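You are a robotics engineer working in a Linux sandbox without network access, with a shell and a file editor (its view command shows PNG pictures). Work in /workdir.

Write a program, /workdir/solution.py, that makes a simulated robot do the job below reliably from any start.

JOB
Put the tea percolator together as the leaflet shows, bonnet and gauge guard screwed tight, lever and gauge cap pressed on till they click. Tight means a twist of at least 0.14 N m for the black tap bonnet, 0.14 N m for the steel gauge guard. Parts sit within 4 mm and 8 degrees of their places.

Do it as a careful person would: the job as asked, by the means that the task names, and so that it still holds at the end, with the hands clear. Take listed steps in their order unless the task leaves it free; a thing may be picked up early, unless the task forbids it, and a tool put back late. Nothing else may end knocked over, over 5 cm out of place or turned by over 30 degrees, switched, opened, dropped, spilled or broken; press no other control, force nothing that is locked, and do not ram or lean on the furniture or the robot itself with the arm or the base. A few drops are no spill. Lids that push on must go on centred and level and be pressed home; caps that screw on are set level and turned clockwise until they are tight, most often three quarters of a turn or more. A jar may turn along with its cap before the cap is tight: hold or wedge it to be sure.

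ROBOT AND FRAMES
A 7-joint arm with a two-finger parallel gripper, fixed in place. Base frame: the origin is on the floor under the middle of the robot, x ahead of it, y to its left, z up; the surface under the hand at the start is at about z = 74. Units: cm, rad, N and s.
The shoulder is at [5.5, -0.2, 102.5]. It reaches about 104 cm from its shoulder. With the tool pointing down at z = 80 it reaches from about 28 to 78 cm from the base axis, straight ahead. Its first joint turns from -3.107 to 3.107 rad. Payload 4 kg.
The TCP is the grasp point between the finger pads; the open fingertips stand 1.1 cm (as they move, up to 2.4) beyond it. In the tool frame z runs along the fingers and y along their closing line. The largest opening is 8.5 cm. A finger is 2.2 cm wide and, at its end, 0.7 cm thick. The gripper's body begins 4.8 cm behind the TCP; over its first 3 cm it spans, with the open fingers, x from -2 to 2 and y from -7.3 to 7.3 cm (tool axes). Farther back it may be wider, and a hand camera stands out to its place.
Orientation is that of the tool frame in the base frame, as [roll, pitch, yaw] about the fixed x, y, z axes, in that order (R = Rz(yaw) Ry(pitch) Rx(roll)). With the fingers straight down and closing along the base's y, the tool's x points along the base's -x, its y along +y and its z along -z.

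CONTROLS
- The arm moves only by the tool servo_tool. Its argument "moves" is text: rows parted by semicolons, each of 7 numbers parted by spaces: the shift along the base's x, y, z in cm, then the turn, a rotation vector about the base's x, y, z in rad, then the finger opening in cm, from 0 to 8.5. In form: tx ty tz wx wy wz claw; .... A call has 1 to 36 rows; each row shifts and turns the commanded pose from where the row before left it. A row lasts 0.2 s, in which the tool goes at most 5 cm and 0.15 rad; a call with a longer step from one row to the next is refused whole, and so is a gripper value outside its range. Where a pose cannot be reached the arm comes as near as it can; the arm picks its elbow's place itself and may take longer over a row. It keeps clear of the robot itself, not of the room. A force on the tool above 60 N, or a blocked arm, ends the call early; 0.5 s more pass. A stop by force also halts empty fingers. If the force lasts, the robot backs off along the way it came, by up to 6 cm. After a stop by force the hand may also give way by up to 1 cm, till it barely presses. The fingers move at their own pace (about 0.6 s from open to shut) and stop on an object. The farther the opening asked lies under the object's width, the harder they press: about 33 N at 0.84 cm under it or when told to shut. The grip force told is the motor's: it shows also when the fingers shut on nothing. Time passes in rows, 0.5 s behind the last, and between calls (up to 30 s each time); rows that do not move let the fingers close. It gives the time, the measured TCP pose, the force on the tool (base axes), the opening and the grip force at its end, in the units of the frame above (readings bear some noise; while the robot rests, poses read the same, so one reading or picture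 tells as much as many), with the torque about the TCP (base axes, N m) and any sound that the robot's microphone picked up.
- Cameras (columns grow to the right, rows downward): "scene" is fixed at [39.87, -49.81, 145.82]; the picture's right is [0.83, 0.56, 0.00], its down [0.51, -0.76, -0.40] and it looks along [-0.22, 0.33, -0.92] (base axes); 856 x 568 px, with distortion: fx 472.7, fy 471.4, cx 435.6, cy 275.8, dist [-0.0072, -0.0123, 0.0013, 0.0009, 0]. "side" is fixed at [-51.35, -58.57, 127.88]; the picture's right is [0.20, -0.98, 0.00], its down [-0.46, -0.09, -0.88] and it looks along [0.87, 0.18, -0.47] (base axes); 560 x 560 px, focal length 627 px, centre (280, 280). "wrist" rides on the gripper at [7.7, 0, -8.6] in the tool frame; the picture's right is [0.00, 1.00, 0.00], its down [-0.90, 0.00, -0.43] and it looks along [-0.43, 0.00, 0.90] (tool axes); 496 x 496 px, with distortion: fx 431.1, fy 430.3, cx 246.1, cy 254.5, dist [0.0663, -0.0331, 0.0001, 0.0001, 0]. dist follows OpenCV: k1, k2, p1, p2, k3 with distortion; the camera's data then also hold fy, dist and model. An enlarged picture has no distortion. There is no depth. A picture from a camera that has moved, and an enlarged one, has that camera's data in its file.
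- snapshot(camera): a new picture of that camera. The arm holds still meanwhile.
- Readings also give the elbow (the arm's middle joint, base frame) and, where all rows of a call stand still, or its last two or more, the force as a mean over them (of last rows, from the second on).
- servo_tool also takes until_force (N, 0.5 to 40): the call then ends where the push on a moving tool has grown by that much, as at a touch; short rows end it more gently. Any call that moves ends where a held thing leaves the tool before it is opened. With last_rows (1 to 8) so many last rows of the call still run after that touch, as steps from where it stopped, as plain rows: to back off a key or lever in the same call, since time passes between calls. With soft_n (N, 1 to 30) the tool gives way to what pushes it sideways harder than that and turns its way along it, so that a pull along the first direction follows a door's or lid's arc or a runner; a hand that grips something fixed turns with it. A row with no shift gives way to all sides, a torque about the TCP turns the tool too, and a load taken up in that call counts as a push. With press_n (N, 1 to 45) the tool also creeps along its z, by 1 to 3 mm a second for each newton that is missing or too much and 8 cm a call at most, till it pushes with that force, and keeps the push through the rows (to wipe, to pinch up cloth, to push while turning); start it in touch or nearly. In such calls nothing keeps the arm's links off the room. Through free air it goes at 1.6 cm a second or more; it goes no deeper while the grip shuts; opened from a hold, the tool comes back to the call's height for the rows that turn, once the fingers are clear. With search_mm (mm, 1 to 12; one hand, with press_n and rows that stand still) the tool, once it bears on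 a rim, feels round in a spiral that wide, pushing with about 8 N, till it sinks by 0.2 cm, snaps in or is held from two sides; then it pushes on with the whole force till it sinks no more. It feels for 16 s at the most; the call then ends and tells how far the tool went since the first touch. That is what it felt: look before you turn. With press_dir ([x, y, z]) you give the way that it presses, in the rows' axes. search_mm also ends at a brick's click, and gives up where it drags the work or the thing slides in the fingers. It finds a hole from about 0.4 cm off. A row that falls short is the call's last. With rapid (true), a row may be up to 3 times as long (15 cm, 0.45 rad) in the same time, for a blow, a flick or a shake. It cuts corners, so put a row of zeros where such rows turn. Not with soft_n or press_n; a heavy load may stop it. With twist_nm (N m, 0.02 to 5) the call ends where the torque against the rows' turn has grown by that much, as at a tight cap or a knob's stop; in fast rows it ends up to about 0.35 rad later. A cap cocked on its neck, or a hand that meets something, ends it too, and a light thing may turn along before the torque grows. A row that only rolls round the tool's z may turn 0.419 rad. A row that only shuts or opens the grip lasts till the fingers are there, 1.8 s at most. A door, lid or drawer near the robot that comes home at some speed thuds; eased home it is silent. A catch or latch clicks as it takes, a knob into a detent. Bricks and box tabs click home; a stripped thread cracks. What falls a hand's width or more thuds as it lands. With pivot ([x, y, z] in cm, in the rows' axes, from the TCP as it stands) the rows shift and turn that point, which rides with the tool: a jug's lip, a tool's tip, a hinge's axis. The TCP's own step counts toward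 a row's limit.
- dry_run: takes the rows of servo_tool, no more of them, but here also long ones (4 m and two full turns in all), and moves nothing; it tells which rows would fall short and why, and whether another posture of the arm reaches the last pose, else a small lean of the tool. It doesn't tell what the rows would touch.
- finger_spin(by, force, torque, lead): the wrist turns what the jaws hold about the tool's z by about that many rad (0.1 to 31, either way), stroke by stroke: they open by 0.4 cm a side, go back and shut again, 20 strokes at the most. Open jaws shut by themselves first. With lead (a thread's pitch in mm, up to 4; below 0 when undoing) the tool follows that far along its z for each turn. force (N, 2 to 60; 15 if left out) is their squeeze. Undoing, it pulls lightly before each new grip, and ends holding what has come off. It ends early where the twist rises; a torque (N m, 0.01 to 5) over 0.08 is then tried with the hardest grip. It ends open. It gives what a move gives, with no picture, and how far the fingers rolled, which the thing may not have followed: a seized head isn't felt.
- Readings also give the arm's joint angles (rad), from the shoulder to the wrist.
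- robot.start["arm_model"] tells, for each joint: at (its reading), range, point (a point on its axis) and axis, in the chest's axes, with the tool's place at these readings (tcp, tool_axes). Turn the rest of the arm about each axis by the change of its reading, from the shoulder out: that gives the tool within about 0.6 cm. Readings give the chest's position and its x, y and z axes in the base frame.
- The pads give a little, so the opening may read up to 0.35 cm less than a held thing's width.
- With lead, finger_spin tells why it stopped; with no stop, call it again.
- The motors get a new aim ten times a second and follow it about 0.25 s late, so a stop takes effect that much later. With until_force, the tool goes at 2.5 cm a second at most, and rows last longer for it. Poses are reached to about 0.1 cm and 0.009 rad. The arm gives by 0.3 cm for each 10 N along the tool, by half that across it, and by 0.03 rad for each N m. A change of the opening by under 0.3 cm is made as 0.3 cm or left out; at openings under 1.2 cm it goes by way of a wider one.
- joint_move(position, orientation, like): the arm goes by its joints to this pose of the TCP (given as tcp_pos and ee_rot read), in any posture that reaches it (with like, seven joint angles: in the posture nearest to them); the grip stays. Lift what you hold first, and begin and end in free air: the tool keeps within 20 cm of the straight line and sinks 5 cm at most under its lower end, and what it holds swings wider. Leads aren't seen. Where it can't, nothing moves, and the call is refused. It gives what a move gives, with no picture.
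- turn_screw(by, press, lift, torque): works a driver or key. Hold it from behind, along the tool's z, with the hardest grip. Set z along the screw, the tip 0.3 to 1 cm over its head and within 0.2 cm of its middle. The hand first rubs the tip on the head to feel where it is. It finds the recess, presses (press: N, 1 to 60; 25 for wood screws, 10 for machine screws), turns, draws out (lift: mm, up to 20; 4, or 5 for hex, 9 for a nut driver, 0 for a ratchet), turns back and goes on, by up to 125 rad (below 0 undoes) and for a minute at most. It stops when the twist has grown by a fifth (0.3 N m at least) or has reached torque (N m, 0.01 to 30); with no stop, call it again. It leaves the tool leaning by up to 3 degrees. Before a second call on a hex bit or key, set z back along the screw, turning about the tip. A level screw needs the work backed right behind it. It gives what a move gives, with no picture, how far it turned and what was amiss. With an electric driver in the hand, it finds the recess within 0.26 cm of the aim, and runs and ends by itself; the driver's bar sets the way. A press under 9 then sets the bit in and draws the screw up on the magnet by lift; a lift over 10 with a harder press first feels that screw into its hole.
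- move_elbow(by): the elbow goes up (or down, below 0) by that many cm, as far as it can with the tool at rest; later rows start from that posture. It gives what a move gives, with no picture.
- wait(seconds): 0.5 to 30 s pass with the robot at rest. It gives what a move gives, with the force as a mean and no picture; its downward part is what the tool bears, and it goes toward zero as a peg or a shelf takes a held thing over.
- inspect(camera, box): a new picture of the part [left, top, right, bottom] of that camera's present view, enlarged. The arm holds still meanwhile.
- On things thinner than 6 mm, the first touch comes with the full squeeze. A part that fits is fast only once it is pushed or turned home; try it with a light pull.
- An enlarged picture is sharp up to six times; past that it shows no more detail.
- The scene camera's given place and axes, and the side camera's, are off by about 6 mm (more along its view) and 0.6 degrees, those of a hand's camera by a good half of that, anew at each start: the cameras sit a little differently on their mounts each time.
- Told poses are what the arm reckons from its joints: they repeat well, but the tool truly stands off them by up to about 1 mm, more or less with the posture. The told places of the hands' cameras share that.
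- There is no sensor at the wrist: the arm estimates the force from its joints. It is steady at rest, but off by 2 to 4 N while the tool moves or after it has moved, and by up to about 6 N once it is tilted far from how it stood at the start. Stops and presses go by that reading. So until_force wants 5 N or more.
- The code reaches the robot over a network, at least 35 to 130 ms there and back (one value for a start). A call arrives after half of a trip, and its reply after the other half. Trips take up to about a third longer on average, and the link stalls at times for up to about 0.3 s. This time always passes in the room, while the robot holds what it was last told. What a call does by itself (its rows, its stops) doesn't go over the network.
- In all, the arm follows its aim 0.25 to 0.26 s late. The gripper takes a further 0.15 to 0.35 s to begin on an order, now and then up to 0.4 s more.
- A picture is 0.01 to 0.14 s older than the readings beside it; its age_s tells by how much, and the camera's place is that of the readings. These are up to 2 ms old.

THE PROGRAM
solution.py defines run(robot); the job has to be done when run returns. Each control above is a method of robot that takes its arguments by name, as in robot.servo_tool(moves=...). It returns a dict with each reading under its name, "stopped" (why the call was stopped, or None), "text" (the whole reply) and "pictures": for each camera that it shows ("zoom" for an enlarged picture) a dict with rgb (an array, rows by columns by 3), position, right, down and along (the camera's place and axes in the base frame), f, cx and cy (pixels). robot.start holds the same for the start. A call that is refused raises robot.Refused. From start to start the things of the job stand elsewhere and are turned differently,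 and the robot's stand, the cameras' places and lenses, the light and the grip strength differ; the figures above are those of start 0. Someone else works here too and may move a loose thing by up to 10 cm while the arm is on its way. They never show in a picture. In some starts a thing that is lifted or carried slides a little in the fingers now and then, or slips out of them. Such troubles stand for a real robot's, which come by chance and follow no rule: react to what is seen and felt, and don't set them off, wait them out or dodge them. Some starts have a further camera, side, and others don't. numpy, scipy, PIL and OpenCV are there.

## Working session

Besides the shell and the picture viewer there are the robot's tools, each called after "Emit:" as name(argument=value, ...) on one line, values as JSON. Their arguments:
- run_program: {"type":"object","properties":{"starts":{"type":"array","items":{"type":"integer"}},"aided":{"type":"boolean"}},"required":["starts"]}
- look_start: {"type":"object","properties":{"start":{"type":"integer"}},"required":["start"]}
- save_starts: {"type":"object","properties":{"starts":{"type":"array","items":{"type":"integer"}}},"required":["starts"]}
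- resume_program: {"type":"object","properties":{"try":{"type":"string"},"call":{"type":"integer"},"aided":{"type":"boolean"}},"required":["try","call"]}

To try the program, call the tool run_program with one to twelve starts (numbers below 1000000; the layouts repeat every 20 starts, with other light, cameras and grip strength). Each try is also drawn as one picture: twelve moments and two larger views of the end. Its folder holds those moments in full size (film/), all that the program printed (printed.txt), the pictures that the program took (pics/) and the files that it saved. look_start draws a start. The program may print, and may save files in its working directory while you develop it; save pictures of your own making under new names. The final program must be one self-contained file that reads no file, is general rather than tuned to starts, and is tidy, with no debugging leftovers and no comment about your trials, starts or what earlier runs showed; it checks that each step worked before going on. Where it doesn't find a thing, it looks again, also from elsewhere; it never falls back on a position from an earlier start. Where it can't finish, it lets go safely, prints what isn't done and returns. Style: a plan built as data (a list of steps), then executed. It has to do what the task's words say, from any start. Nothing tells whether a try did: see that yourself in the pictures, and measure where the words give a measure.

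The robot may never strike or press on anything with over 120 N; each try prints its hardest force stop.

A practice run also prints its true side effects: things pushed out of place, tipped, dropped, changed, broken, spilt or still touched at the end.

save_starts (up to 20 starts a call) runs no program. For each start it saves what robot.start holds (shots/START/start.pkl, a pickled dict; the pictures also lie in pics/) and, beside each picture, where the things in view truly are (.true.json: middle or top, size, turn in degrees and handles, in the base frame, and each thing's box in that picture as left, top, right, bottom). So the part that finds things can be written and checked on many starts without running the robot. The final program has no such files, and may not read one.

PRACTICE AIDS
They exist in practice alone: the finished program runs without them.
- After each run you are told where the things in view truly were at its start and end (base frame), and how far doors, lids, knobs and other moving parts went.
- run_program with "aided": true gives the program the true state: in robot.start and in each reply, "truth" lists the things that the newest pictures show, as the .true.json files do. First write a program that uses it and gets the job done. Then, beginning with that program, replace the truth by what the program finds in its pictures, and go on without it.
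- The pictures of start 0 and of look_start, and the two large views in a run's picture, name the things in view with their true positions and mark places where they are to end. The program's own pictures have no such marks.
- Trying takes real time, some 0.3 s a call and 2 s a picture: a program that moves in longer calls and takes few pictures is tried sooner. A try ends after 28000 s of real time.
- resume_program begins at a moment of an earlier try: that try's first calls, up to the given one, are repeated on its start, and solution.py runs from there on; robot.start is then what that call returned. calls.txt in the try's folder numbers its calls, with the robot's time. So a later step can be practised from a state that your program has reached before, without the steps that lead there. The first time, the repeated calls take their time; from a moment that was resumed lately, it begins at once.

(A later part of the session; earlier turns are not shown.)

Emit:
run_program(starts=[60,61,62,63,72], aided=true)

```text
start 60: the program ran to its end; ended at 756 s after 315 calls; force stops 0; side effects: none; picture: runs/034_start60/film.png
truly, at the start (base frame, cm): tea percolator middle [30.8, -31.7, 85.2], turned -135.0 degrees; white valve cup middle [28.7, -55.0, 75.9], turned -134.0 degrees; brass plunger middle [9.9, -38.5, 77.2], turned -134.0 degrees; orange gauge seal middle [14.4, -69.5, 75.2], turned -134.0 degrees; clear gauge tube middle [5.7, -42.8, 78.7], turned -134.0 degrees; steel riser stem middle [-1.6, -51.0, 80.8], turned -134.0 degrees; steel tea basket middle [66.9, -15.4, 76.4], turned -135.0 degrees; steel basket cover middle [57.0, -25.3, 75.7], turned -135.0 degrees; percolator lid middle [49.6, -8.0, 76.8], turned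 -135.0 degrees; grey drip pan middle [18.0, -51.0, 75.4], turned -134.0 degrees; black tap bonnet middle [23.1, -60.1, 75.8], turned -134.0 degrees; red tap lever middle [18.8, -64.9, 77.5], turned -134.0 degrees; steel gauge guard middle [7.0, -53.0, 78.9], turned -134.0 degrees; blue gauge cap middle [2.4, -57.9, 75.9], turned -134.0 degrees; teal parts tray middle [54.5, -12.9, 74.7], turned -135.0 degrees
truly, at the end (base frame, cm): tea percolator middle [30.8, -31.7, 85.2], turned -135.0 degrees; white valve cup middle [16.7, -54.3, 75.9], turned -173.0 degrees; brass plunger middle [9.9, -38.5, 77.2], turned -134.0 degrees; orange gauge seal middle [14.4, -69.5, 75.2], turned -134.0 degrees; clear gauge tube middle [5.7, -42.8, 78.7], turned -134.0 degrees; steel riser stem middle [-1.6, -51.0, 80.8], turned -134.0 degrees; steel tea basket middle [66.9, -15.4, 76.4], turned -135.0 degrees; steel basket cover middle [57.0, -25.3, 75.7], turned -135.0 degrees; percolator lid middle [49.6, -8.0, 76.8], turned -135.0 degrees; grey drip pan middle [23.1, -24.0, 75.8], turned -134.0 degrees; black tap bonnet middle [23.1, -60.1, 75.8], turned -134.0 degrees; red tap lever middle [18.8, -64.9, 77.5], turned -134.0 degrees; steel gauge guard middle [7.0, -53.0, 78.9], turned -134.0 degrees; blue gauge cap middle [2.4, -57.9, 75.9], turned -134.0 degrees; teal parts tray middle [12.7, -53.6, 75.1], turned -134.0 degrees
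INDUCED valve cup [ 28. -45. 105.] # 83
valve cup: the arm is stopped on its way; trying again
DROPPED valve cup [ 28.2 -45.1 104.7] ['heard: thud, thud'] # 85
valve cup: it is not in the fingers; trying again
valve cup: it has slipped out; trying again
DROPPED valve cup [ 23.  -52.6  79.7] ['heard: thud, thud'] # 154
valve cup: it has slipped out; trying again
DROPPED valve cup [ 22.9 -52.6  80. ] ['heard: thud, thud'] # 190
SLID valve cup [-0.36  0.01  0.2 ] [-0.25 -0.18  0.28] 2 # 228
valve cup: it is not in the fingers; trying again
valve cup: it has slipped out; trying again
DROPPED valve cup [ 16.8 -54.5  82.1] ['heard: thud, thud'] # 307
valve cup: it keeps going wrong. Not done: valve cup, plunger, bonnet, lever, seal, guard, tube, cap, stem, basket, cover, lid
real 1051 calls 315 valve cup [-17.01  25.95  -9.8 ] tilt 0 yaw 0 age 0; plunger [ -1.03  19.59 -10.6 ] tilt 0 yaw 0 age 0; bonnet [-25.64  25.53 -10.8 ] tilt 0 yaw 0 age 0; lever [-25.99  31.96 -13.6 ] tilt 0 yaw 1.0 age 0; seal [-20.03  38.33 -10.8 ] tilt 0 yaw 0 age 0; guard [ -3.13  31.89 -10.4 ] tilt 0 yaw 0 age 0; tube [  5.   25.6 -12.4] tilt 0 yaw 0 age 0; cap [ -3.34  38.61 -18.5 ] tilt 0 yaw 0 age 0; stem [16.01 36.56 -7.6 ] tilt 0 yaw 0 age 0; basket [ -7.25 -37.05 -15.1 ] tilt 0 yaw 0 age 0; cover [ -7.25 -23.05 -18.5 ] tilt 0 yaw 0 age 0; lid [ 10.21 -30.05 -21.3 ] tilt 0 yaw 0 age 0;

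start 61: the program ran to its end; ended at 82 s after 51 calls; force stops 0; side effects: none; picture: runs/034_start61/film.png
truly, at the start (base frame, cm): tea percolator middle [39.5, 9.0, 85.2], turned -90.0 degrees; white valve cup middle [54.5, -9.0, 75.9], turned -90.0 degrees; brass plunger middle [29.5, -10.0, 77.2], turned -90.0 degrees; orange gauge seal middle [54.2, -29.3, 75.2], turned -90.0 degrees; clear gauge tube middle [29.5, -16.0, 78.7], turned -90.0 degrees; steel riser stem middle [29.8, -27.0, 80.8], turned -90.0 degrees; steel tea basket middle [52.5, 44.0, 76.4], turned -90.0 degrees; steel basket cover middle [52.5, 30.0, 75.7], turned -90.0 degrees; percolator lid middle [35.0, 37.0, 76.8], turned -90.0 degrees; grey drip pan middle [44.0, -13.5, 75.4], turned -90.0 degrees; black tap bonnet middle [54.0, -16.5, 75.8], turned -90.0 degrees; red tap lever middle [54.2, -23.0, 77.5], turned -90.0 degrees; steel gauge guard middle [37.5, -22.5, 78.9], turned -90.0 degrees; blue gauge cap middle [37.5, -29.2, 75.9], turned -90.0 degrees; teal parts tray middle [42.0, 37.0, 74.7], turned -90.0 degrees
truly, at the end (base frame, cm): tea percolator middle [39.5, 9.0, 85.2], turned -90.0 degrees; white valve cup middle [54.5, -9.0, 75.9], turned -90.0 degrees; brass plunger middle [29.5, -10.0, 77.2], turned -90.0 degrees; orange gauge seal middle [54.2, -29.3, 75.2], turned -90.0 degrees; clear gauge tube middle [29.5, -16.0, 78.7], turned -90.0 degrees; steel riser stem middle [29.8, -27.0, 80.8], turned -90.0 degrees; steel tea basket middle [52.5, 44.0, 76.4], turned -90.0 degrees; steel basket cover middle [52.5, 30.0, 75.7], turned -90.0 degrees; percolator lid middle [35.0, 37.0, 76.8], turned -90.0 degrees; grey drip pan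 middle [44.0, -13.5, 75.4], turned -90.0 degrees; black tap bonnet middle [54.0, -16.5, 75.8], turned -90.0 degrees; red tap lever middle [54.2, -23.0, 77.5], turned -90.0 degrees; steel gauge guard middle [37.5, -22.5, 78.9], turned -90.0 degrees; blue gauge cap middle [37.5, -29.2, 75.9], turned -90.0 degrees; teal parts tray middle [42.0, -19.0, 75.1], turned -90.0 degrees; teal parts tray middle [42.0, 37.0, 74.7], turned -90.0 degrees
drip pan: it is out of reach. Not done: drip pan, valve cup, plunger, bonnet, lever, seal, guard, tube, cap, stem, basket, cover, lid
real 89 calls 51 drip pan [-15.5  22.5  -0.4] tilt 0 yaw 0.0 age 0; valve cup [-26.   18.   -9.8] tilt 0 yaw 0 age 0; plunger [ -1.   19.  -10.6] tilt 0 yaw 0 age 0; bonnet [-25.5  25.5 -10.8] tilt 0 yaw 0 age 0; lever [-25.7  32.  -13.6] tilt 0 yaw 0.0 age 0; seal [-19.6  38.3 -10.8] tilt 0 yaw 0 age 0; guard [ -2.9  31.5 -10.4] tilt 0 yaw 0 age 0; tube [  5.1  25.  -12.4] tilt 0 yaw 0 age 0; cap [ -2.9  38.2 -18.5] tilt 0 yaw 0 age 0; stem [16.45 36.   -7.6 ] tilt 0 yaw 0 age 0; basket [ -6.25 -35.   -15.1 ] tilt 0 yaw 0 age 0; cover [ -6.25 -21.   -18.5 ] tilt 0 yaw 0 age 0; lid [ 11.25 -28.   -21.3 ] tilt 0 yaw 0 age 0;

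start 62: the program crashed; ended at 1307 s after 591 calls; force stops 0; side effects: none; picture: runs/034_start62/film.png
truly, at the start (base frame, cm): tea percolator middle [38.6, -40.4, 85.2], turned -132.0 degrees; white valve cup middle [35.7, -62.6, 75.9], turned -135.0 degrees; brass plunger middle [17.3, -45.6, 77.2], turned -135.0 degrees; orange gauge seal middle [21.2, -76.7, 75.2], turned -135.0 degrees; clear gauge tube middle [13.1, -49.8, 78.7], turned -135.0 degrees; steel riser stem middle [5.5, -57.8, 80.8], turned -135.0 degrees; steel tea basket middle [75.6, -20.9, 76.4], turned 51.0 degrees; steel basket cover middle [65.1, -32.1, 75.7], turned 25.0 degrees; percolator lid middle [56.7, -14.2, 76.8], turned -134.0 degrees; grey drip pan middle [25.1, -58.3, 75.4], turned -135.0 degrees; black tap bonnet middle [30.1, -67.5, 75.8], turned -135.0 degrees; red tap lever middle [25.6, -72.3, 77.5], turned -135.0 degrees; steel gauge guard middle [14.2, -60.1, 78.9], turned -135.0 degrees; blue gauge cap middle [9.4, -64.8, 75.9], turned -135.0 degrees
truly, at the end (base frame, cm): tea percolator middle [38.6, -40.3, 85.2], turned -133.0 degrees; white valve cup middle [30.5, -32.9, 85.7], turned -56.0 degrees; brass plunger middle [30.5, -32.9, 87.8], turned -102.0 degrees; orange gauge seal middle [35.1, -37.1, 86.0], turned -120.0 degrees; clear gauge tube middle [13.1, -49.9, 78.7], turned -135.0 degrees; steel riser stem middle [5.5, -57.8, 80.8], turned -135.0 degrees; steel tea basket middle [75.6, -20.9, 76.4], turned 51.0 degrees; steel basket cover middle [65.1, -32.1, 75.7], turned 25.0 degrees; percolator lid middle [56.7, -14.2, 76.8], turned -134.0 degrees; grey drip pan middle [30.5, -32.9, 75.8], turned -132.0 degrees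; black tap bonnet middle [30.5, -32.9, 86.6], turned -164.0 degrees; red tap lever middle [30.5, -32.9, 91.1], turned -132.0 degrees; steel gauge guard middle [35.0, -37.0, 89.3], turned -120.0 degrees; blue gauge cap middle [9.4, -64.8, 75.9], turned -135.0 degrees
drip pan: the arm is stopped on its way; trying again
DROPPED drip pan [ 21.8 -59.2  94.2] [] # 55
SLID drip pan [-0.11 -0.    0.32] [-0.09 -0.06  0.29] 4 # 103
valve cup: it is not in the fingers; trying again
valve cup: it is not between the fingers; trying again
SLID valve cup [ 0.2  -0.    0.24] [0.19 0.29 0.42] 1 # 236
tube: it is not where it was; trying again
tube: it is not between the fingers; trying again
tube: it is not between the fingers; trying again
Traceback (most recent call last):
  File "solution.py", line 1620, in run
    _run(P())
    ~~~~^^^^^
  File "solution.py", line 1591, in run
    job.run()
    ~~~~~~~^^
  File "solution.py", line 1580, in run
    self.do(step)
    ~~~~~~~^^^^^^
  File "solution.py", line 1564, in do
    return self.perform(step)
           ~~~~~~~~~~~~^^^^^^
  File "solution.py", line 1509, in perform
    self.search(other)
    ~~~~~~~~~~~^^^^^^^
  File "solution.py", line 1189, in search
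    thing = self.scrutinise(step.part, guess, span)
  File "solution.py", line 1155, in scrutinise
    self.look_at(np.r_[guess.middle[:2], heights.max()], self.arm.outward(guess.middle) + side)
    ~~~~~~~~~~~~^^^^^^^^^^^^^^^^^^^^^^^^^^^^^^^^^^^^^^^^^^^^^^^^^^^^^^^^^^^^^^^^^^^^^^^^^^^^^^^
  File "solution.py", line 1055, in look_at
    opening = 8.5 if room(points, p, R, 8.5) > 1.2 else 4
                     ~~~~^^^^^^^^^^^^^^^^^^^
  File "solution.py", line 351, in room
    return (np.linalg.norm(np.maximum(outside, 0), axis=2) + np.minimum(outside.max(2), 0)).min()
           ~~~~~~~~~~~~~~~~~~~~~~~~~~~~~~~~~~~~~~~~~~~~~~~~~~~~~~~~~~~~~~~~~~~~~~~~~~~~~~~~~~~~^^
ValueError: zero-size array to reduction operation minimum which has no identity

start 63: the program ran to its end; ended at 870 s after 376 calls; force stops 0; side effects: none; picture: runs/034_start63/film.png
truly, at the start (base frame, cm): tea percolator middle [30.7, -39.2, 85.2], turned -135.0 degrees; white valve cup middle [28.7, -62.6, 75.9], turned -135.0 degrees; brass plunger middle [10.3, -45.6, 77.2], turned -135.0 degrees; orange gauge seal middle [14.1, -76.7, 75.2], turned -135.0 degrees; clear gauge tube middle [6.0, -49.8, 78.7], turned -135.0 degrees; steel riser stem middle [-1.5, -57.8, 80.8], turned -135.0 degrees; steel tea basket middle [67.5, -23.5, 76.4], turned -124.0 degrees; steel basket cover middle [54.0, -36.2, 75.7], turned 25.0 degrees; percolator lid middle [47.4, -16.2, 76.8], turned -135.0 degrees; grey drip pan middle [18.1, -58.3, 75.4], turned -135.0 degrees; black tap bonnet middle [23.0, -67.5, 75.8], turned -135.0 degrees; red tap lever middle [18.6, -72.3, 77.5], turned -135.0 degrees; steel gauge guard middle [7.1, -60.1, 78.9], turned -135.0 degrees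; blue gauge cap middle [2.4, -64.8, 75.9], turned -135.0 degrees; teal parts tray middle [12.8, -60.8, 75.1], turned -135.0 degrees
truly, at the end (base frame, cm): tea percolator middle [30.8, -39.1, 85.2], turned -135.0 degrees; white valve cup middle [23.1, -31.4, 85.7], turned -135.0 degrees; brass plunger middle [23.1, -31.4, 87.8], turned -120.0 degrees; orange gauge seal middle [14.1, -76.7, 75.2], turned -135.0 degrees; clear gauge tube middle [6.0, -49.8, 78.7], turned -135.0 degrees; steel riser stem middle [-1.5, -57.8, 80.8], turned -135.0 degrees; steel tea basket middle [67.5, -23.5, 76.4], turned -124.0 degrees; steel basket cover middle [54.0, -36.2, 75.7], turned 25.0 degrees; percolator lid middle [47.4, -16.2, 76.8], turned -135.0 degrees; grey drip pan middle [23.1, -31.4, 75.8], turned -136.0 degrees; black tap bonnet middle [24.2, -40.4, 76.2], turned -124.0 degrees; red tap lever middle [18.6, -72.3, 77.5], turned -135.0 degrees; steel gauge guard middle [7.1, -60.1, 78.9], turned -135.0 degrees; blue gauge cap middle [2.4, -64.8, 75.9], turned -135.0 degrees; teal parts tray middle [12.8, -60.8, 75.1], turned -135.0 degrees
INDUCED drip pan [ 14. -48. 105.] # 54
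drip pan: the arm is stopped on its way; trying again
DROPPED drip pan [ 14.3 -47.6 105.3] ['heard: thud'] # 56
drip pan: the arm is stopped on its way; trying again
DROPPED drip pan [ 14.6 -52.2  93.5] ['heard: thud'] # 101
INDUCED bonnet [ 24. -37. 103.] # 232
bonnet: the arm is stopped on its way; trying again
DROPPED bonnet [ 23.8 -37.5 102.9] ['heard: thud'] # 234
bonnet: the fingers meet something; trying again
bonnet: it is not in the fingers; trying again
bonnet: the fingers meet something; trying again
bonnet: the fingers meet something; trying again
bonnet: the fingers meet something; trying again
bonnet: it keeps going wrong. Not done: bonnet, lever, seal, guard, tube, cap, stem, basket, cover, lid
real 1251 calls 376 bonnet [ -7.25   5.59 -10.4 ] tilt 0 yaw 0 age 0; lever [-25.85  32.1  -13.6 ] tilt 0 yaw 0.0 age 0; seal [-19.68  38.4  -10.8 ] tilt 0 yaw 0 age 0; guard [ -2.99  31.61 -10.4 ] tilt 0 yaw 0 age 0; tube [  5.07  25.1  -12.4 ] tilt 0 yaw 0 age 0; cap [ -2.99  38.25 -18.5 ] tilt 0 yaw 0 age 0; stem [16.37 36.06 -7.6 ] tilt 0 yaw 0 age 0; basket [ -8.17 -36.98 -15.1 ] tilt 0 yaw 0 age 0; cover [ -7.6  -18.46 -18.5 ] tilt 0 yaw 0 age 0; lid [ 11.2  -27.93 -21.3 ] tilt 0 yaw 0 age 0;

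start 72: the program ran to its end; ended at 851 s after 332 calls; force stops 3, the hardest at 69 N; side effects: none; picture: runs/034_start72/film.png
truly, at the start (base frame, cm): tea percolator middle [40.4, -0.7, 85.2], turned -92.0 degrees; white valve cup middle [54.5, -19.0, 75.9], turned -90.0 degrees; brass plunger middle [29.5, -20.0, 77.2], turned -90.0 degrees; orange gauge seal middle [54.2, -39.3, 75.2], turned -90.0 degrees; clear gauge tube middle [29.5, -26.0, 78.7], turned -90.0 degrees; steel riser stem middle [29.8, -37.0, 80.8], turned -90.0 degrees; steel tea basket middle [52.5, 37.5, 76.4], turned -84.0 degrees; steel basket cover middle [54.1, 23.6, 75.7], turned -84.0 degrees; percolator lid middle [35.9, 28.6, 76.8], turned -84.0 degrees; grey drip pan middle [44.0, -23.5, 75.4], turned -90.0 degrees; black tap bonnet middle [54.0, -26.5, 75.8], turned -90.0 degrees; red tap lever middle [54.2, -33.0, 77.5], turned -90.0 degrees; steel gauge guard middle [37.5, -32.5, 78.9], turned -90.0 degrees; blue gauge cap middle [37.5, -39.2, 75.9], turned -90.0 degrees; teal parts tray middle [42.0, -29.0, 75.1], turned -90.0 degrees
truly, at the end (base frame, cm): tea percolator middle [40.4, -0.8, 85.2], turned -91.0 degrees; white valve cup middle [38.8, -17.3, 75.3], turned -84.0 degrees; brass plunger middle [29.9, -20.1, 77.2], turned -88.0 degrees; orange gauge seal middle [54.4, -39.7, 75.2], turned -90.0 degrees; clear gauge tube middle [29.8, -26.1, 78.7], turned -90.0 degrees; steel riser stem middle [30.1, -37.1, 80.8], turned -91.0 degrees; steel tea basket middle [52.5, 37.5, 76.4], turned -84.0 degrees; steel basket cover middle [54.1, 23.6, 75.7], turned -84.0 degrees; percolator lid middle [35.9, 28.6, 76.8], turned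 -84.0 degrees; grey drip pan middle [29.5, -0.9, 76.1], turned -90.0 degrees; black tap bonnet middle [54.3, -26.8, 75.8], turned -90.0 degrees; red tap lever middle [54.4, -33.3, 77.5], turned -90.0 degrees; steel gauge guard middle [37.9, -32.7, 78.9], turned -91.0 degrees; blue gauge cap middle [37.7, -39.4, 75.9], turned -90.0 degrees; teal parts tray middle [42.8, 29.4, 74.7], turned -84.0 degrees
drip pan: it is not between the fingers; trying again
SLID drip pan [-0.13  0.    0.49] [ 0.17 -0.2   0.1 ] 0 # 100
INDUCED valve cup [ 29.  -0. 105.] # 127
valve cup: the arm is stopped on its way; trying again
DROPPED valve cup [ 29.4  -0.3 104.5] [] # 129
valve cup: it is not in the fingers; trying again
valve cup: the arm does not get there; trying again
valve cup: the arm is stopped on its way; trying again
valve cup: the arm is stopped on its way; trying again
valve cup: the arm is stopped on its way; trying again
valve cup: it keeps going wrong. Not done: valve cup, plunger, bonnet, lever, seal, guard, tube, cap, stem, basket, cover, lid
real 1169 calls 332 drip pan [-0.1   0.29 -0.  ] tilt 3 yaw 1.0 age 0; valve cup [ -9.69  16.53 -10.1 ] tilt 90 yaw 0 age 0; plunger [ -0.84  19.48 -10.6 ] tilt 0 yaw 0 age 0; bonnet [-25.35  25.75 -10.8 ] tilt 0 yaw 0 age 0; lever [-25.57  32.25 -13.6 ] tilt 0 yaw 1.0 age 0; seal [-19.58  38.65 -10.8 ] tilt 0 yaw 0 age 0; guard [ -2.96  31.94 -10.4 ] tilt 0 yaw 0 age 0; tube [  5.26  25.48 -12.4 ] tilt 0 yaw 0 age 0; cap [ -2.87  38.64 -18.5 ] tilt 0 yaw 0 age 0; stem [16.41 36.47 -7.6 ] tilt 0 yaw 0 age 0; basket [ -4.68 -38.51 -15.1 ] tilt 0 yaw 0 age 0; cover [ -6.52 -24.64 -18.5 ] tilt 0 yaw 0 age 0; lid [ 11.76 -29.32 -21.3 ] tilt 0 yaw 0 age 0;
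```

```bash
cd /workdir/runs; echo 61; grep -E '^(calib|body|bias|found|choose|TROUBLE)' 034_start61/log.txt | cut -c1-170| sed 's/  */ /g'; echo; grep -n -A32 'def choose' ../dev/f_job_v3.py | cut -c1-200; grep -n -B1 -A12 'def merit' ../dev/f_job_v3.py | cut -c1-200
```

```text
61
calib [ 0.246 0.189 -0.201 0.006 -0.005 0.001] 0.275 0.429
body 0.77 0.769 0.31 0.879 [46.425 9.011 74.014] -179.807
bias drip pan [0.058 0. 0. ] [0.058 0. 0. ] mean [28.531 8.98 86.214] [28.531 8.98 86.214] true [28.355 9. ]
found lid 0.857 [34.988 36.899 74.4 ] err [-0.01 -0.1 0.05] tilt 0
found drip pan 0.721 [ 43.93 -13.542 74.4 ] err [-0.07 -0.04 0. ] tilt 0
found stem 0.73 [ 29.814 -26.94 74.4 ] err [0.01 0.06 0. ] tilt 0
found basket 0.835 [52.594 43.943 74.4 ] err [ 0.09 -0.06 0. ] tilt 0
found cover 0.842 [52.563 29.854 74.4 ] err [ 0.06 -0.15 0. ] tilt 0
found guard 0.661 [ 37.454 -22.452 74.4 ] err [-0.05 0.05 0. ] tilt 0
found lever 0.538 [ 54.142 -22.99 74.4 ] err [-0.06 0.01 0. ] tilt 0
found tube 0.682 [ 29.519 -16.041 74.4 ] err [ 0.02 -0.04 0. ] tilt 0
found bonnet 0.751 [ 53.842 -16.552 74.4 ] err [-0.16 -0.05 -0.13] tilt 0
found cap 0.653 [ 37.453 -29.1 74.4 ] err [-0.05 0.1 0.05] tilt 0
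found plunger 0.706 [29.394 -9.933 74.4 ] err [-0.11 0.07 0. ] tilt 0
found valve cup 0.686 [54.486 -8.839 74.4 ] err [-0.01 0.16 0. ] tilt 0
found seal 0.533 [ 53.983 -29.257 74.4 ] err [-0.22 0.04 0. ] tilt 0
bias drip pan [-0.015 0.029 -0. ] [-0.015 0.029 -0. ] mean [28.56 8.995 86.214] [28.56 8.995 86.214] true [28.356 9. ]

235:    def choose(self, step, end):
236-        """The grip and the goal that leave the hand most room at both ends."""
237-        thing, opening = self.loose[step.part], min(step.width + 1.6, 8.5)
238-        here, there = self.obstacles(thing.p, step.part), self.obstacles(end, step.part)
239-        grips, goals, known, options = self.grips(step), self.goals(step, thing, end), {}, []
240-        for grip in grips:
241-            taking = self.merit(thing, grip, opening, here)
242-            if taking < -10:
243-                continue
244-            for goal in goals:
245-                key = tuple(np.round(np.r_[goal.R @ grip[0], (goal.R @ grip[1]).ravel()], 2))
246-                if key not in known:
247-                    known[key] = self.merit(goal, grip, step.width + .8, there if step.part != 'drip pan' else there[:0], .8)
248-                    if step.part == 'drip pan':
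249-                        known[key] = min(known[key], room(there[there[:, 2] > TABLE + 3], goal.p + goal.R @ grip[0], goal.R @ grip[1], opening) - .3)
250-                roll = np.linalg.norm(turn_between(thing.R, goal.R))
251-                options.append((taking + known[key] - .03 * roll - (step.part != 'drip pan') * 1.2 * np.arccos(min(-grip[1][2, 2], 1)), taking, known[key], grip, goal))
252-        if not options:
253-            raise Trouble('it is out of reach')
254-        best = max(options, key=lambda option: option[0])
255-        LOG.say('choose', step.part, best[1], best[2], best[3][0], np.degrees(heading((thing.R @ best[3][1])[:, 0])), np.degrees(heading((best[4].R @ best[3][1])[:, 0])), np.degrees(np.arccos(min(
256-        return best[3:]
257-
258-    def examine(self, name, thing, span, earlier=(), rise=.01):
259-        """Takes a close picture of a thing. Gives its pose, how well it shows, and the pictures."""
260-        shots, others = [*earlier, self.arm.zoom(thing.skin(), span + .3)], self.things(name)
261-        found, share = find_near(shots, thing, span, others, rise, 1e-4 if thing.shape.round else .05)
262-        colour = colour_match(found, shots[-1:], others)
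263-        LOG.say('examine', name, found.p, found.p - thing.p, np.degrees(heading(found.R[:, 0])), share, colour, LOG.error(name, found))  #DEV
264-        LOG.draw(shots[-1:], [placed(seen_edges(found, shots[-1], others), found.p, found.R)], name)  #DEV
265-        return found, share, shots
266-
267-    def take(self, step, end):
219-
220:    def merit(self, thing, grip, opening, points, wanted=1.2):
221-        p, R = thing.p + thing.R @ grip[0], thing.R @ grip[1]
222-        wrist = abs(self.arm.winding(p, R))
223-        if self.arm.stretch(p + 7 * UP, R) > .98:
224-            return -20.
225-        space = min(room(points, p + rise * UP, R, opening) for rise in (0, 4, 8)) if len(points) else wanted
226-        return min(space, wanted) - .05 * wrist - 3 * (wrist > 2.6)
227-
228-    def goals(self, step, thing, end):
229-        """The poses in which the part may end: any turn for a round one, the nearer for lever and pan."""
230-        p, R = end + step.seat * UP, self.body.R
231-        if not thing.shape.round:
232-            return [Thing(thing.shape, p, R if R[:, 0] @ thing.R[:, 0] > 0 else turn(np.pi * UP) @ R)]
```

```bash
cd /workdir/runs; echo 62; grep -E '^(calib|body|bias|choose|TROUBLE|STEP|close|wide|examine|in hand|MOVED)' 034_start62/log.txt | cut -c1-190| sed 's/  */ /g' | awk 'NR<42 || /tube/ || /TROUBLE/'
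```

```text
62
calib [ 0.31 0.031 -0.596 0. -0.005 -0.002] 0.385 0.383
STEP drip pan 0 real 6.759
body 0.775 0.817 0.344 0.853 [ 43.704 -44.893 74.003] 138.177
bias drip pan [ 0.031 -0.009 -0. ] [ 0.031 -0.009 -0. ] mean [ 30.52 -32.912 86.203] [ 30.52 -32.912 86.203] true [ 30.384 -33.002]
bias drip pan [-0.03 -0.012 -0. ] [-0.03 -0.012 -0. ] mean [ 30.477 -32.927 86.203] [ 30.477 -32.927 86.203] true [ 30.37 -32.989]
choose drip pan 1.8 0.0 [0. 3.938 2.96 ] 5.6 (45, 10) (48, 10)
examine drip pan [ 25.15 -58.27 74.405] [ 0.031 -0.061 0.005] 134.967 0.931 1 err [0.05 0.03 0.01] tilt 0
examine drip pan [ 25.079 -58.284 74.337] [-0.071 -0.014 -0.068] 135.073 0.845 1 err [-0.02 0.02 -0.06] tilt 0
TROUBLE the arm is stopped on its way # 54
STEP drip pan 1 real 100.433
body 0.776 0.84 0.343 0.879 [ 43.617 -44.844 74.006] 137.879
wide drip pan [(0.75, [19.7, -62.2, 75.7]), (0.7, [20.0, -61.8, 76.2]), (0.67, [19.7, -62.3, 75.7]), (0.53, [18.8, -63.0, 75.7]), (0.51, [20.5, -61.2, 75.7])] {'name': 'grey drip pan', 'cent
close drip pan [(0.85, 0), (0.85, 0), (0.85, 0), (0.57, 0), (0.56, 1), (0.56, 1), (0.55, 0), (0.54, 0), (0.54, 1), (0.44, 2)] [ 19.485 -62.432 75.414] err [0.09 0.07 0.01] tilt 0
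bias drip pan [-0.02 -0.001 0. ] [-0.02 -0.001 0. ] mean [ 30.494 -32.925 86.206] [ 30.494 -32.925 86.206] true [ 30.443 -33.055]
choose drip pan 1.873 0.0 [ 0. -3.938 2.96 ] 5.6 (-135, 10) (-132, 10)
examine drip pan [ 19.451 -62.502 74.412] [-0.035 -0.07 -0.002] 134.995 0.834 1 err [ 0.05 -0. 0.01] tilt 0
examine drip pan [ 19.429 -62.5 74.416] [-0.022 0.002 0.004] 135.105 0.69 1 err [ 0.03 -0. 0.02] tilt 0
in hand drip pan [-0.175 -0. 0.308] -3.593 0.642 true offset [-0.091 -0.057 0.293] 4 w 5.62 43.9
examine drip pan [ 30.52 -32.968 74.801] [ 0.025 -0.043 0.001] 138.322 0.836 1 err [0.02 0.03 0. ] tilt 0
STEP valve cup 0 real 349.69
bias valve cup [-0.01 -0.011 0. ] [-0.01 -0.011 0. ] mean [ 30.494 -32.939 86.206] [ 30.494 -32.939 86.206] true [ 30.457 -33.068]
choose valve cup 1.442 0.0 [0. 0. 4.585] 1.94 (-60, 0) (-60, 0)
examine valve cup [ 35.72 -62.535 74.419] [ 0.018 -0.094 0.019] -0.0 0.931 1 err [0.02 0.06 0.02] tilt 0
examine valve cup [ 35.754 -62.546 74.447] [ 0.034 -0.011 0.028] 0.0 0.939 1 err [0.05 0.05 0.05] tilt 0
TROUBLE it is not in the fingers # 127
STEP valve cup 1 real 371.777
body 0.754 0.828 0.365 0.868 [ 43.656 -44.817 74. ] 137.986
wide valve cup [(0.81, [35.5, -62.5, 76.0]), (0.81, [35.5, -62.5, 76.0]), (0.76, [35.5, -62.5, 76.9]), (0.73, [35.5, -62.5, 76.5]), (0.4, [33.9, -43.3, 74.6])] {'name': 'white valve cup', 'c
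close valve cup [(0.76, 0), (0.73, 0), (0.65, 0), (0.61, 180), (0.6, 180), (0.58, 180), (0.28, 108), (0.25, 73), (0.23, 73), (0.09, 79)] [ 35.534 -62.669 76.112] err [0.03 0.03 0.21] tilt 0
bias valve cup [-0.01 -0.011 -0. ] [-0.01 -0.011 -0. ] mean [ 30.482 -32.937 86.2 ] [ 30.482 -32.937 86.2 ] true [ 30.441 -33.054]
choose valve cup 1.448 0.0 [0. 0. 4.585] 1.94 (-60, 0) (-60, 0)
examine valve cup [ 35.551 -62.725 74.575] [ 0.017 -0.056 -0.036] -0.0 0.882 1 err [ 0.05 -0.03 0.18] tilt 0
MOVED white valve cup [35.5, -62.7, 75.9] -135.0 0 #168 -> [26.6, -59.0, 75.9] -129.0 0 #169
examine valve cup [ 35.24 -62.71 74.572] [-0.311 0.016 -0.003] -0.0 0.171 1 err [ 8.64 -3.71 0.17] tilt 0
TROUBLE it is not between the fingers # 170
STEP valve cup 2 real 525.888
body 0.765 0.807 0.366 0.869 [ 43.673 -44.89 73.997] 138.208
wide valve cup [(0.77, [26.6, -58.9, 75.9]), (0.77, [26.6, -58.9, 75.9]), (0.75, [26.6, -58.9, 76.3]), (0.74, [26.6, -58.9, 76.3]), (0.51, [33.8, -43.3, 74.3])] {'name': 'white valve cup', '
close valve cup [(0.56, 180), (0.56, 0), (0.54, 0), (0.52, 0), (0.5, 180), (0.44, 179), (0.24, 73), (0.22, 72), (0.1, 78), (0.08, 85)] [ 26.699 -58.996 76.217] err [0.1 0. 0.32] tilt 0
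choose valve cup 2.389 -0.59 [1.319 0.761 0.137] 1.94 (150, -38) (-70, 52)
examine valve cup [ 26.584 -58.932 77.746] [-0.115 0.065 0.029] 180.0 0.636 1 err [-0.02 0.07 0.35] tilt 0
STEP tube 0 real 1176.179
bias tube [-0.031 0.013 0.007] [-0.031 0.013 0.007] mean [ 35.034 -37.008 84.8 ] [ 35.034 -37.008 84.8 ] true [ 34.975 -36.92 ]
choose tube 1.519 0.0 [0. 0. 9.7] 1.2 (-15, 0) (-45, 0)
examine tube [41.579 -7.943 74.4 ] [ 0.583 0.423 -0. ] -0.0 0.243 1 err [28.48 41.96 -0. ] tilt 0
TROUBLE it is not where it was # 505
STEP tube 1 real 1191.773
wide tube [(0.45, [21.9, 2.0, 77.8]), (0.39, [28.7, -19.6, 77.0]), (0.36, [30.3, -4.2, 74.6]), (0.35, [47.7, -1.1, 75.0]), (0.34, [28.5, -0.0, 78.4])] {'name': 'clear gauge tube', 'centre': 
close tube [(0.46, 96), (0.34, 95), (0.33, 90), (0.33, 96), (0.3, 94), (0.3, 96), (0.28, 90), (0.27, 101), (0.26, 169), (0.01, 80)] [39.244 -4.759 74.249] err [26.14 45.14 -4.45] tilt 0
choose tube 2.726 -0.813 [-1.891 0.002 3.494] 1.2 (-43, -32) (-63, 64)
examine tube [35.816 -1.532 74.634] [-0.281 0.329 -0.052] 136.727 0.184 1 err [25.86 45.47 -4.5 ] tilt 0
TROUBLE it is not between the fingers # 538
STEP tube 2 real 1293.587
wide tube [(0.5, [48.4, -0.0, 74.8]), (0.44, [55.1, 6.0, 73.8]), (0.43, [28.8, -18.8, 77.0]), (0.36, [28.4, -4.7, 78.0]), (0.35, [27.3, 1.7, 80.5])] {'name': 'clear gauge tube', 'centre': [1
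close tube [(0.54, 91), (0.49, 91), (0.49, 109), (0.48, 96), (0.36, 89), (0.35, 73), (0.34, 179), (0.3, 34), (0.29, 108), (0.27, 101)] [46.417 2.359 73.583] err [33.32 52.26 -5.12] tilt 0
choose tube 2.294 -0.39 [-2.181 -0. 2.941] 1.2 (-44, -30) (-64, 61)
examine tube [43.432 5.336 73.607] [ 0.118 0.001 -0.027] 136.467 0.27 1 err [33.44 52.26 -5.14] tilt 0
TROUBLE it is not between the fingers # 572
STEP tube 3 real 1401.594
wide tube [(0.48, [44.5, 10.8, 75.3]), (0.43, [51.6, 11.2, 75.4]), (0.38, [40.1, 6.1, 80.8]), (0.36, [32.2, 5.7, 80.7]), (0.33, [36.8, -4.9, 78.2])] {'name': 'clear gauge tube', 'centre': [1
```

```bash
cd /workdir/runs; grep -E '^found' 034_start62/log.txt | cut -c1-100| sed 's/  */ /g'; grep -E '^   #(12[3-8]|5[2-5]) ' 034_start62/log.txt | cut -c1-260| sed 's/  */ /g';  echo; grep -h -E '^found tube' 02[67]_*/log.txt 03[34]_*/log.txt | awk '{print $3}' | sort -n | tr '\n' ' '; echo; echo 72;  grep -E '^(calib|choose|TROUBLE|STEP|close|wide|examine|in hand|MOVED|touch|NUDGED)' 034_start72/log.txt | cut -c1-200| sed 's/  */ /g' | head -60
```

```text
found lid 0.693 [ 56.584 -14.082 74.4 ] err [-0.12 0.12 0.05] tilt 0
found drip pan 0.888 [ 25.119 -58.209 74.4 ] err [0.02 0.09 0. ] tilt 0
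found stem 0.757 [ 5.633 -57.821 74.4 ] err [ 0.13 -0.02 0. ] tilt 0
found basket 0.761 [ 75.552 -20.836 74.4 ] err [-0.05 0.06 0. ] tilt 0
found cover 0.742 [ 65.011 -32.057 74.4 ] err [-0.09 0.04 0. ] tilt 0
found guard 0.689 [ 14.243 -60.081 74.4 ] err [0.04 0.02 0. ] tilt 0
found lever 0.723 [ 25.635 -72.101 74.4 ] err [0.03 0.2 0. ] tilt 0
found tube 0.503 [40.996 -8.366 74.4 ] err [27.9 41.43 0. ] tilt 0
found bonnet 0.836 [ 30.121 -67.408 74.4 ] err [ 0.02 0.09 -0.13] tilt 0
found cap 0.691 [ 9.566 -64.765 74.4 ] err [0.17 0.04 0.05] tilt 0
found plunger 0.566 [ 17.305 -45.333 74.4 ] err [0. 0.27 0. ] tilt 0
found valve cup 0.844 [ 35.702 -62.441 74.4 ] err [0. 0.16 0. ] tilt 0
found seal 0.747 [ 21.205 -76.475 74.4 ] err [0.01 0.22 0. ] tilt 0
 #52 servo 5 [ 22.38 -61.2 77.24] err [ 0.02 -0.15 -0.13] [-0.001 0.001 -0.004] F [1.0, 0.9, 0.2] M [-0.17, 0.25, 0.01] w 5.62 44.6 q7 2.11 t 85.9 | None ['mean force: [0.94, 0.87, 0.22]']
 #53 servo 2 {'until_force': 15} [ 22.4 -61.22 80.21] err [ 0.04 -0.17 -0.16] [-0.002 0.003 -0.004] F [1.0, -0.9, -1.5] M [0.09, 0.18, 0.24] w 5.62 44.3 q7 2.1 t 87.7
 #54 servo 7 [ 21.84 -59.21 94.23] err [ 0.42 -1.66 -10.7 ] [-0.005 0.003 -0.003] F [0.3, 0.1, -0.1] M [0.01, 0.07, 0.06] w 4.72 0.0 q7 2.08 t 89.3 | stopped in row 5: the held thing left the tool []
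 #55 servo 4 [ 21.84 -59.22 94.23] err [ 0. -0.01 0. ] [0. 0. 0.] F [0.4, 0.4, 0.1] M [-0.07, 0.09, 0.04] w 4.72 0.1 q7 2.08 t 90.7 | None ['mean force: [0.44, 0.45, 0.18]']
 #123 servo 5 [ 35.49 -62.58 84.46] err [-0.21 -0.14 0.06] [ 0.004 0.004 -0.002] F [0.8, -0.2, 0.3] M [-0.05, 0.1, 0.01] w 3.56 0.0 q7 0.22 t 248.5
 #125 servo 7 {'until_force': 10} [ 35.56 -62.64 79. ] err [-0.16 -0.1 -0. ] [0.001 0.005 0. ] F [0.9, -0.5, 0.6] M [0.04, 0.17, 0.18] w 3.56 0.0 q7 0.23 t 251.7
 #127 servo 5 [ 35.54 -62.66 79.01] err [-0.18 -0.12 0.01] [0.001 0.002 0. ] F [0.8, -0.4, 1.7] M [-0.01, 0.16, 0.14] w 1.22 44.1 q7 0.23 t 254.4 | None ['mean force: [0.73, -0.41, 1.52]']
 #128 servo 4 [ 35.53 -62.65 78.98] err [-0.19 -0.11 -0.02] [0.003 0.003 0. ] F [0.7, -0.5, 0.7] M [-0.02, 0.13, 0.13] w 1.55 6.0 q7 0.23 t 255.0 | stopped in row 1: the held thing left the tool ['mean force: [0.68, -0.41, 0.74]']

0.371 0.453 0.477 0.503 0.517 0.571 0.578 0.586 0.593 0.643 0.646 0.654 0.655 0.666 0.67 0.679 0.68 0.682 0.701 0.707 0.708 0.713 0.714 0.719 0.723 0.725 0.728 0.734 0.737 0.74 0.753 
72
calib [-0.224 -0.482 -0.303 0.002 -0.001 0.001] 0.392 0.403
STEP drip pan 0 real 6.685
choose drip pan 1.498 0.0 [ 0. -4.071 3.007] 5.6 (90, 14) (89, 14)
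examine drip pan [ 44.039 -23.454 74.419] [ 0.018 -0.067 0.019] -0.068 0.888 1 err [0.04 0.05 0.02] tilt 0
MOVED grey drip pan [44.0, -23.5, 75.4] -90.0 0 #49 -> [35.2, -21.7, 75.4] -85.0 0 #50
examine drip pan [ 43.838 -23.51 74.406] [-0.201 -0.056 -0.013] -0.154 0.157 1 err [ 8.64 -1.81 0.01] tilt 0
TROUBLE it is not between the fingers # 51
STEP drip pan 1 real 97.503
wide drip pan [(0.95, [35.2, -21.6, 75.4]), (0.95, [35.2, -21.6, 75.4]), (0.64, [35.3, -22.5, 75.5]), (0.62, [35.1, -22.3, 75.5]), (0.6, [35.1, -20.3, 75.5])] {'name': 'grey drip pan', 'centre': [35.2
close drip pan [(0.79, 0), (0.79, 0), (0.79, 0), (0.52, 0), (0.51, 0), (0.5, 0), (0.5, 0), (0.5, 0), (0.5, 0), (0.49, 0)] [ 35.176 -21.669 75.418] err [-0.02 0.03 0.02] tilt 0
choose drip pan 1.792 0.0 [ 0. -5.002 3.043] 5.6 (-86, 18) (-91, 18)
examine drip pan [ 35.196 -21.67 74.425] [ 0.021 -0.001 0.006] -175.563 0.833 1 err [-0. 0.03 0.02] tilt 0
examine drip pan [ 35.222 -21.713 74.446] [ 0.026 -0.044 0.021] -175.445 0.69 1 err [ 0.02 -0.01 0.05] tilt 0
MOVED white valve cup [54.5, -19.0, 75.9] -90.0 0 #94 -> [54.9, -19.4, 75.9] -90.0 0 #95
MOVED brass plunger [29.5, -20.0, 77.2] -90.0 0 #94 -> [29.9, -20.1, 77.2] -88.0 0 #95
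MOVED orange gauge seal [54.2, -39.3, 75.2] -90.0 0 #94 -> [54.4, -39.7, 75.2] -90.0 0 #95
MOVED clear gauge tube [29.5, -26.0, 78.7] -90.0 0 #94 -> [29.8, -26.1, 78.7] -90.0 0 #95
MOVED steel riser stem [29.8, -37.0, 80.8] -90.0 0 #94 -> [30.1, -37.1, 80.8] -91.0 0 #95
MOVED black tap bonnet [54.0, -26.5, 75.8] -90.0 0 #94 -> [54.3, -26.8, 75.8] -90.0 0 #95
MOVED red tap lever [54.2, -33.0, 77.5] -90.0 0 #94 -> [54.4, -33.3, 77.5] -90.0 0 #95
MOVED steel gauge guard [37.5, -32.5, 78.9] -90.0 0 #94 -> [37.9, -32.7, 78.9] -91.0 0 #95
MOVED blue gauge cap [37.5, -39.2, 75.9] -90.0 0 #94 -> [37.7, -39.4, 75.9] -90.0 0 #95
in hand drip pan [-0.118 0.001 0.5 ] 0.98 0.427 true offset [ 0.172 -0.199 0.098] 0 w 5.67 32.0
touch drip pan [-0.031 -0.058 0.32 ] 0.8
examine drip pan [29.561 -0.553 74.803] [ 0.077 -0.267 0.003] 179.17 0.679 1 err [-0.04 0.05 -0.3 ] tilt 3
STEP valve cup 0 real 358.723
choose valve cup 1.437 0.0 [0. 0. 4.585] 1.94 (-15, 0) (0, 0)
examine valve cup [ 54.922 -19.321 74.426] [ 0.406 -0.44 0.026] 0.0 0.944 1 err [0.02 0.08 0.03] tilt 0
examine valve cup [ 54.957 -19.328 74.493] [ 0.036 -0.007 0.066] 0.0 0.936 1 err [0.06 0.07 0.09] tilt 0
TROUBLE the arm is stopped on its way # 128
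STEP valve cup 1 real 389.966
close valve cup [(0.43, 90), (0.35, 74), (0.33, 83), (0.32, 100), (0.3, 92), (0.21, 102), (0.19, 90), (0.15, 100), (0.04, 89), (0.0, 95)] [27.427 -0.298 84.476] err [-11.37 17. 9.18] tilt 90
wide valve cup [(0.68, [38.7, -16.7, 76.4]), (0.57, [38.7, -16.9, 76.0]), (0.47, [19.8, 7.1, 75.2]), (0.45, [33.5, -3.9, 77.2]), (0.41, [19.8, -7.1, 75.4])] {'name': 'white valve cup', 'centre': [38.8
close valve cup [(0.29, 103), (0.26, 85), (0.26, 84), (0.24, 78), (0.22, 164), (0.22, 164), (0.21, 16), (0.17, 72), (0.02, 17), (0.01, 15)] [ 38.588 -17.256 75.67 ] err [-0.21 0.04 0.37] tilt 90
close valve cup [(0.51, 91), (0.49, 75), (0.37, 97), (0.36, 76), (0.35, 96), (0.33, 92), (0.27, 84), (0.27, 26), (0.26, 86), (0.21, 85)] [31.223 -3.702 77.764] err [-7.58 13.6 2.46] tilt 90
choose valve cup 2.0 -0.493 [-2.174 -0. 3.004] 1.94 (-91, -30) (-131, 61)
examine valve cup [31.096 -2.263 77.805] [-0.145 -0.061 0.012] 89.364 0.319 1 err [-7.72 13.54 2.48] tilt 90
TROUBLE it is not in the fingers # 185
STEP valve cup 2 real 642.335
wide valve cup [(0.74, [38.6, -16.9, 76.4]), (0.69, [38.6, -16.9, 76.4]), (0.42, [33.4, -4.3, 76.7]), (0.38, [19.9, -7.1, 75.1]), (0.37, [33.6, -4.0, 76.3])] {'name': 'white valve cup', 'centre': [38.
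close valve cup [(0.3, 108), (0.27, 85), (0.25, 164), (0.24, 83), (0.23, 84), (0.22, 155), (0.19, 16), (0.18, 73), (0.17, 12), (0.02, 11)] [ 38.498 -17.303 75.752] err [-0.3 -0. 0.45] tilt 90
wide valve cup [(0.65, [34.1, 4.5, 75.2]), (0.58, [19.3, -12.3, 74.9]), (0.45, [33.5, -5.4, 75.3]), (0.43, [38.6, -16.8, 76.4]), (0.42, [33.5, -4.1, 74.5])] {'name': 'white valve cup', 'centre': [38.8
close valve cup [(0.31, 16), (0.31, 82), (0.3, 84), (0.3, 84), (0.29, 2), (0.28, 179), (0.28, 12), (0.28, 0), (0.26, 82), (0.24, 90)] [31.568 2.691 75.348] err [-7.23 19.99 0.05] tilt 90
TROUBLE the arm does not get there # 240
STEP valve cup 3 real 868.451
wide valve cup [(0.8, [38.8, -17.3, 75.1]), (0.57, [35.5, 0.1, 77.2]), (0.5, [38.6, -17.2, 75.3]), (0.37, [34.1, -5.7, 76.0]), (0.37, [19.7, -9.5, 73.9])] {'name': 'white valve cup', 'centre': [38.8, 
close valve cup [(0.43, 91), (0.4, 90), (0.27, 91), (0.23, 168), (0.22, 163), (0.21, 17), (0.21, 164), (0.2, 163), (0.18, 17), (0.13, 73)] [ 38.788 -17.18 75.321] err [-0.01 0.12 0.02] tilt 90
close valve cup [(0.42, 90), (0.37, 90), (0.31, 107), (0.16, 16), (0.16, 107), (0.16, 148), (0.15, 157), (0.15, 179), (0.13, 157), (0.12, 26)] [33.924 -0.517 76.555] err [-4.88 16.78 1.25] tilt 90
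wide valve cup [(0.61, [38.5, -17.1, 75.6]), (0.58, [19.7, -11.4, 77.6]), (0.57, [38.5, -17.0, 75.6]), (0.56, [34.1, 4.6, 74.8]), (0.42, [33.6, -2.3, 77.0])] {'name': 'white valve cup', 'centre': [38.
close valve cup [(0.46, 90), (0.37, 179), (0.32, 0), (0.3, 82), (0.29, 11), (0.27, 85), (0.27, 82), (0.27, 82), (0.27, 1), (0.22, 89)] [31.614 4.203 74.596] err [-7.19 21.5 -0.7 ] tilt 90
choose valve cup -0.088 -0.209 [-1.7 0. 3.706] 1.94 (89, 52) (-31, -38)
TROUBLE the arm is stopped on its way # 305
STEP valve cup 4 real 1125.693
choose valve cup -0.109 -0.06 [-1.7 0. 4.006] 1.94 (89, 52) (-31, -38)
TROUBLE the arm is stopped on its way # 314
STEP valve cup 5 real 1145.087
choose valve cup -0.133 -0.06 [-1.7 0. 4.006] 1.94 (89, 52) (-31, -38)
TROUBLE the arm is stopped on its way # 323
```

```bash
cd /workdir/runs; grep -h '^in hand valve cup' 02[67]_*/log.txt 03[34]_*/log.txt | sed 's/.* w //' | sort -n | tr '\n' ';'; echo; grep -h '^in hand seal' 02[67]_*/log.txt 03[34]_*/log.txt | sed 's/.* w //' | sort -n | tr '\n' ';'; echo; grep -E '^   #(9[0-7]) ' 034_start72/log.txt | cut -c1-220| sed 's/  */ /g'; ls 034_start72/o*close* 034_start60/o*close* | tr '\n' ' '; cat ../dev/mont.py; python3 - <<'EOF'
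import cv2,numpy as np
a=[cv2.imread('/workdir/runs/034_start62/pano%03d.jpg'%n) for n in (22,27,32,37)]
print([x.shape for x in a if x is not None])
cv2.imwrite('/workdir/pics/t.jpg',cv2.resize(np.vstack([np.hstack(a[:2]),np.hstack(a[2:])]),None,fx=.7,fy=.7,interpolation=cv2.INTER_AREA))
EOF
```

```text
1.48 10.0;1.53 6.6;1.55 5.3;1.55 5.5;1.55 5.5;1.55 6.1;1.56 4.6;1.56 5.1;1.56 5.2;1.57 4.9;1.57 5.0;1.57 5.5;1.58 4.3;1.58 6.2;1.59 4.2;1.59 4.3;1.59 4.4;1.59 5.0;1.59 5.1;1.6 4.1;1.6 4.3;1.6 4.5;1.6 4.6;1.6 4.6;1.6 4.7;1.6 4.7;1.6 4.7;1.6 4.8;1.6 4.8;1.6 4.8;1.6 5.2;1.6 5.5;1.63 5.8;1.63 6.3;1.64 4.8;1.64 5.3;
1.15 20.5;1.16 11.2;1.16 11.3;1.16 13.3;1.16 13.8;1.17 18.7;1.19 11.4;1.19 11.8;1.19 11.9;1.19 13.3;1.19 14.1;1.19 14.1;1.19 14.9;1.19 15.8;1.2 10.0;1.2 10.2;1.2 11.1;1.2 11.3;1.2 11.7;1.2 11.8;1.2 12.0;1.2 12.1;1.2 13.2;1.2 13.4;1.2 14.7;1.2 14.8;1.2 15.0;1.2 16.7;1.2 16.9;1.21 11.3;1.21 12.2;1.21 12.2;
 #91 servo 5 [ 34.61 -16.83 83.48] err [-0.17 -0.15 0.06] [ 0.002 -0.003 -0.008] F [-0.8, 1.1, -0.4] M [-0.35, 0.06, 0.0] w 7.23 0.1 q7 -1.62 t 187.9
 #93 servo 7 {'until_force': 10} [ 34.59 -16.83 77.58] err [-0.22 -0.15 0.11] [ 0.002 -0.005 -0.004] F [0.6, 1.2, 0.2] M [-0.15, 0.2, 0.09] w 7.23 0.0 q7 -1.67 t 191.2
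 #95 servo 5 [ 34.67 -16.8 77.91] err [-0.14 -0.12 0.44] [ 0. 0.001 -0.007] F [-1.0, 2.0, 10.4] M [-0.25, 0.19, -0.06] w 5.67 32.1 q7 -1.67 t 193.3 | None ['mean force: [-0.65, 1.78, 8.2]']
 #96 servo 2 {'until_force': 15} [ 34.59 -16.85 80.52] err [-0.22 -0.17 0.05] [ 0.003 -0.005 -0.004] F [0.6, 0.3, -1.7] M [-0.17, 0.28, -0.12] w 5.67 32.2 q7 -1.64 t 195.1
 #97 servo 7 [ 34.29 -17.01 106.12] err [-0.3 -0.16 0.11] [ 0.003 -0.005 -0.004] F [0.8, 1.7, -0.5] M [-0.33, 0.32, -0.2] w 5.67 32.0 q7 -1.35 t 197.2
034_start60/o111_close.jpg 034_start60/o145_close.jpg 034_start60/o181_close.jpg 034_start60/o217_close.jpg 034_start60/o244_close.jpg 034_start60/o288_close.jpg 034_start72/o079_close.jpg 034_start72/o145_close.jpg 034_start72/o167_close.jpg 034_start72/o179_close.jpg 034_start72/o215_close.jpg 034_start72/o237_close.jpg 034_start72/o268_close.jpg 034_start72/o280_close.jpg 034_start72/o302_close.jpg import sys
from PIL import Image, ImageDraw
def mont(files,out,cols=3,size=None):
    ims=[Image.open(f).convert('RGB') for f in files]
    if size: ims=[i.resize((size,int(size*i.height/i.width)),Image.LANCZOS) for i in ims]
    w=max(i.width for i in ims); h=max(i.height for i in ims)
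    cols=min(cols,len(ims))
    M=Image.new('RGB',(cols*w,((len(ims)+cols-1)//cols)*h))
    for k,(i,f) in enumerate(zip(ims,files)):
        M.paste(i,((k%cols)*w,(k//cols)*h)); ImageDraw.Draw(M).text(((k%cols)*w+3,(k//cols)*h+3),'/'.join(f.replace('/pics','').split('/')[-2:])[:-4],fill=(255,255,0))
    M.save(out)
if __name__=='__main__':
    mont(sys.argv[3:],'/workdir/pics/m.png',int(sys.argv[1]),int(sys.argv[2]) or None)
[(992, 992, 3), (992, 992, 3), (992, 992, 3), (992, 992, 3)]
```

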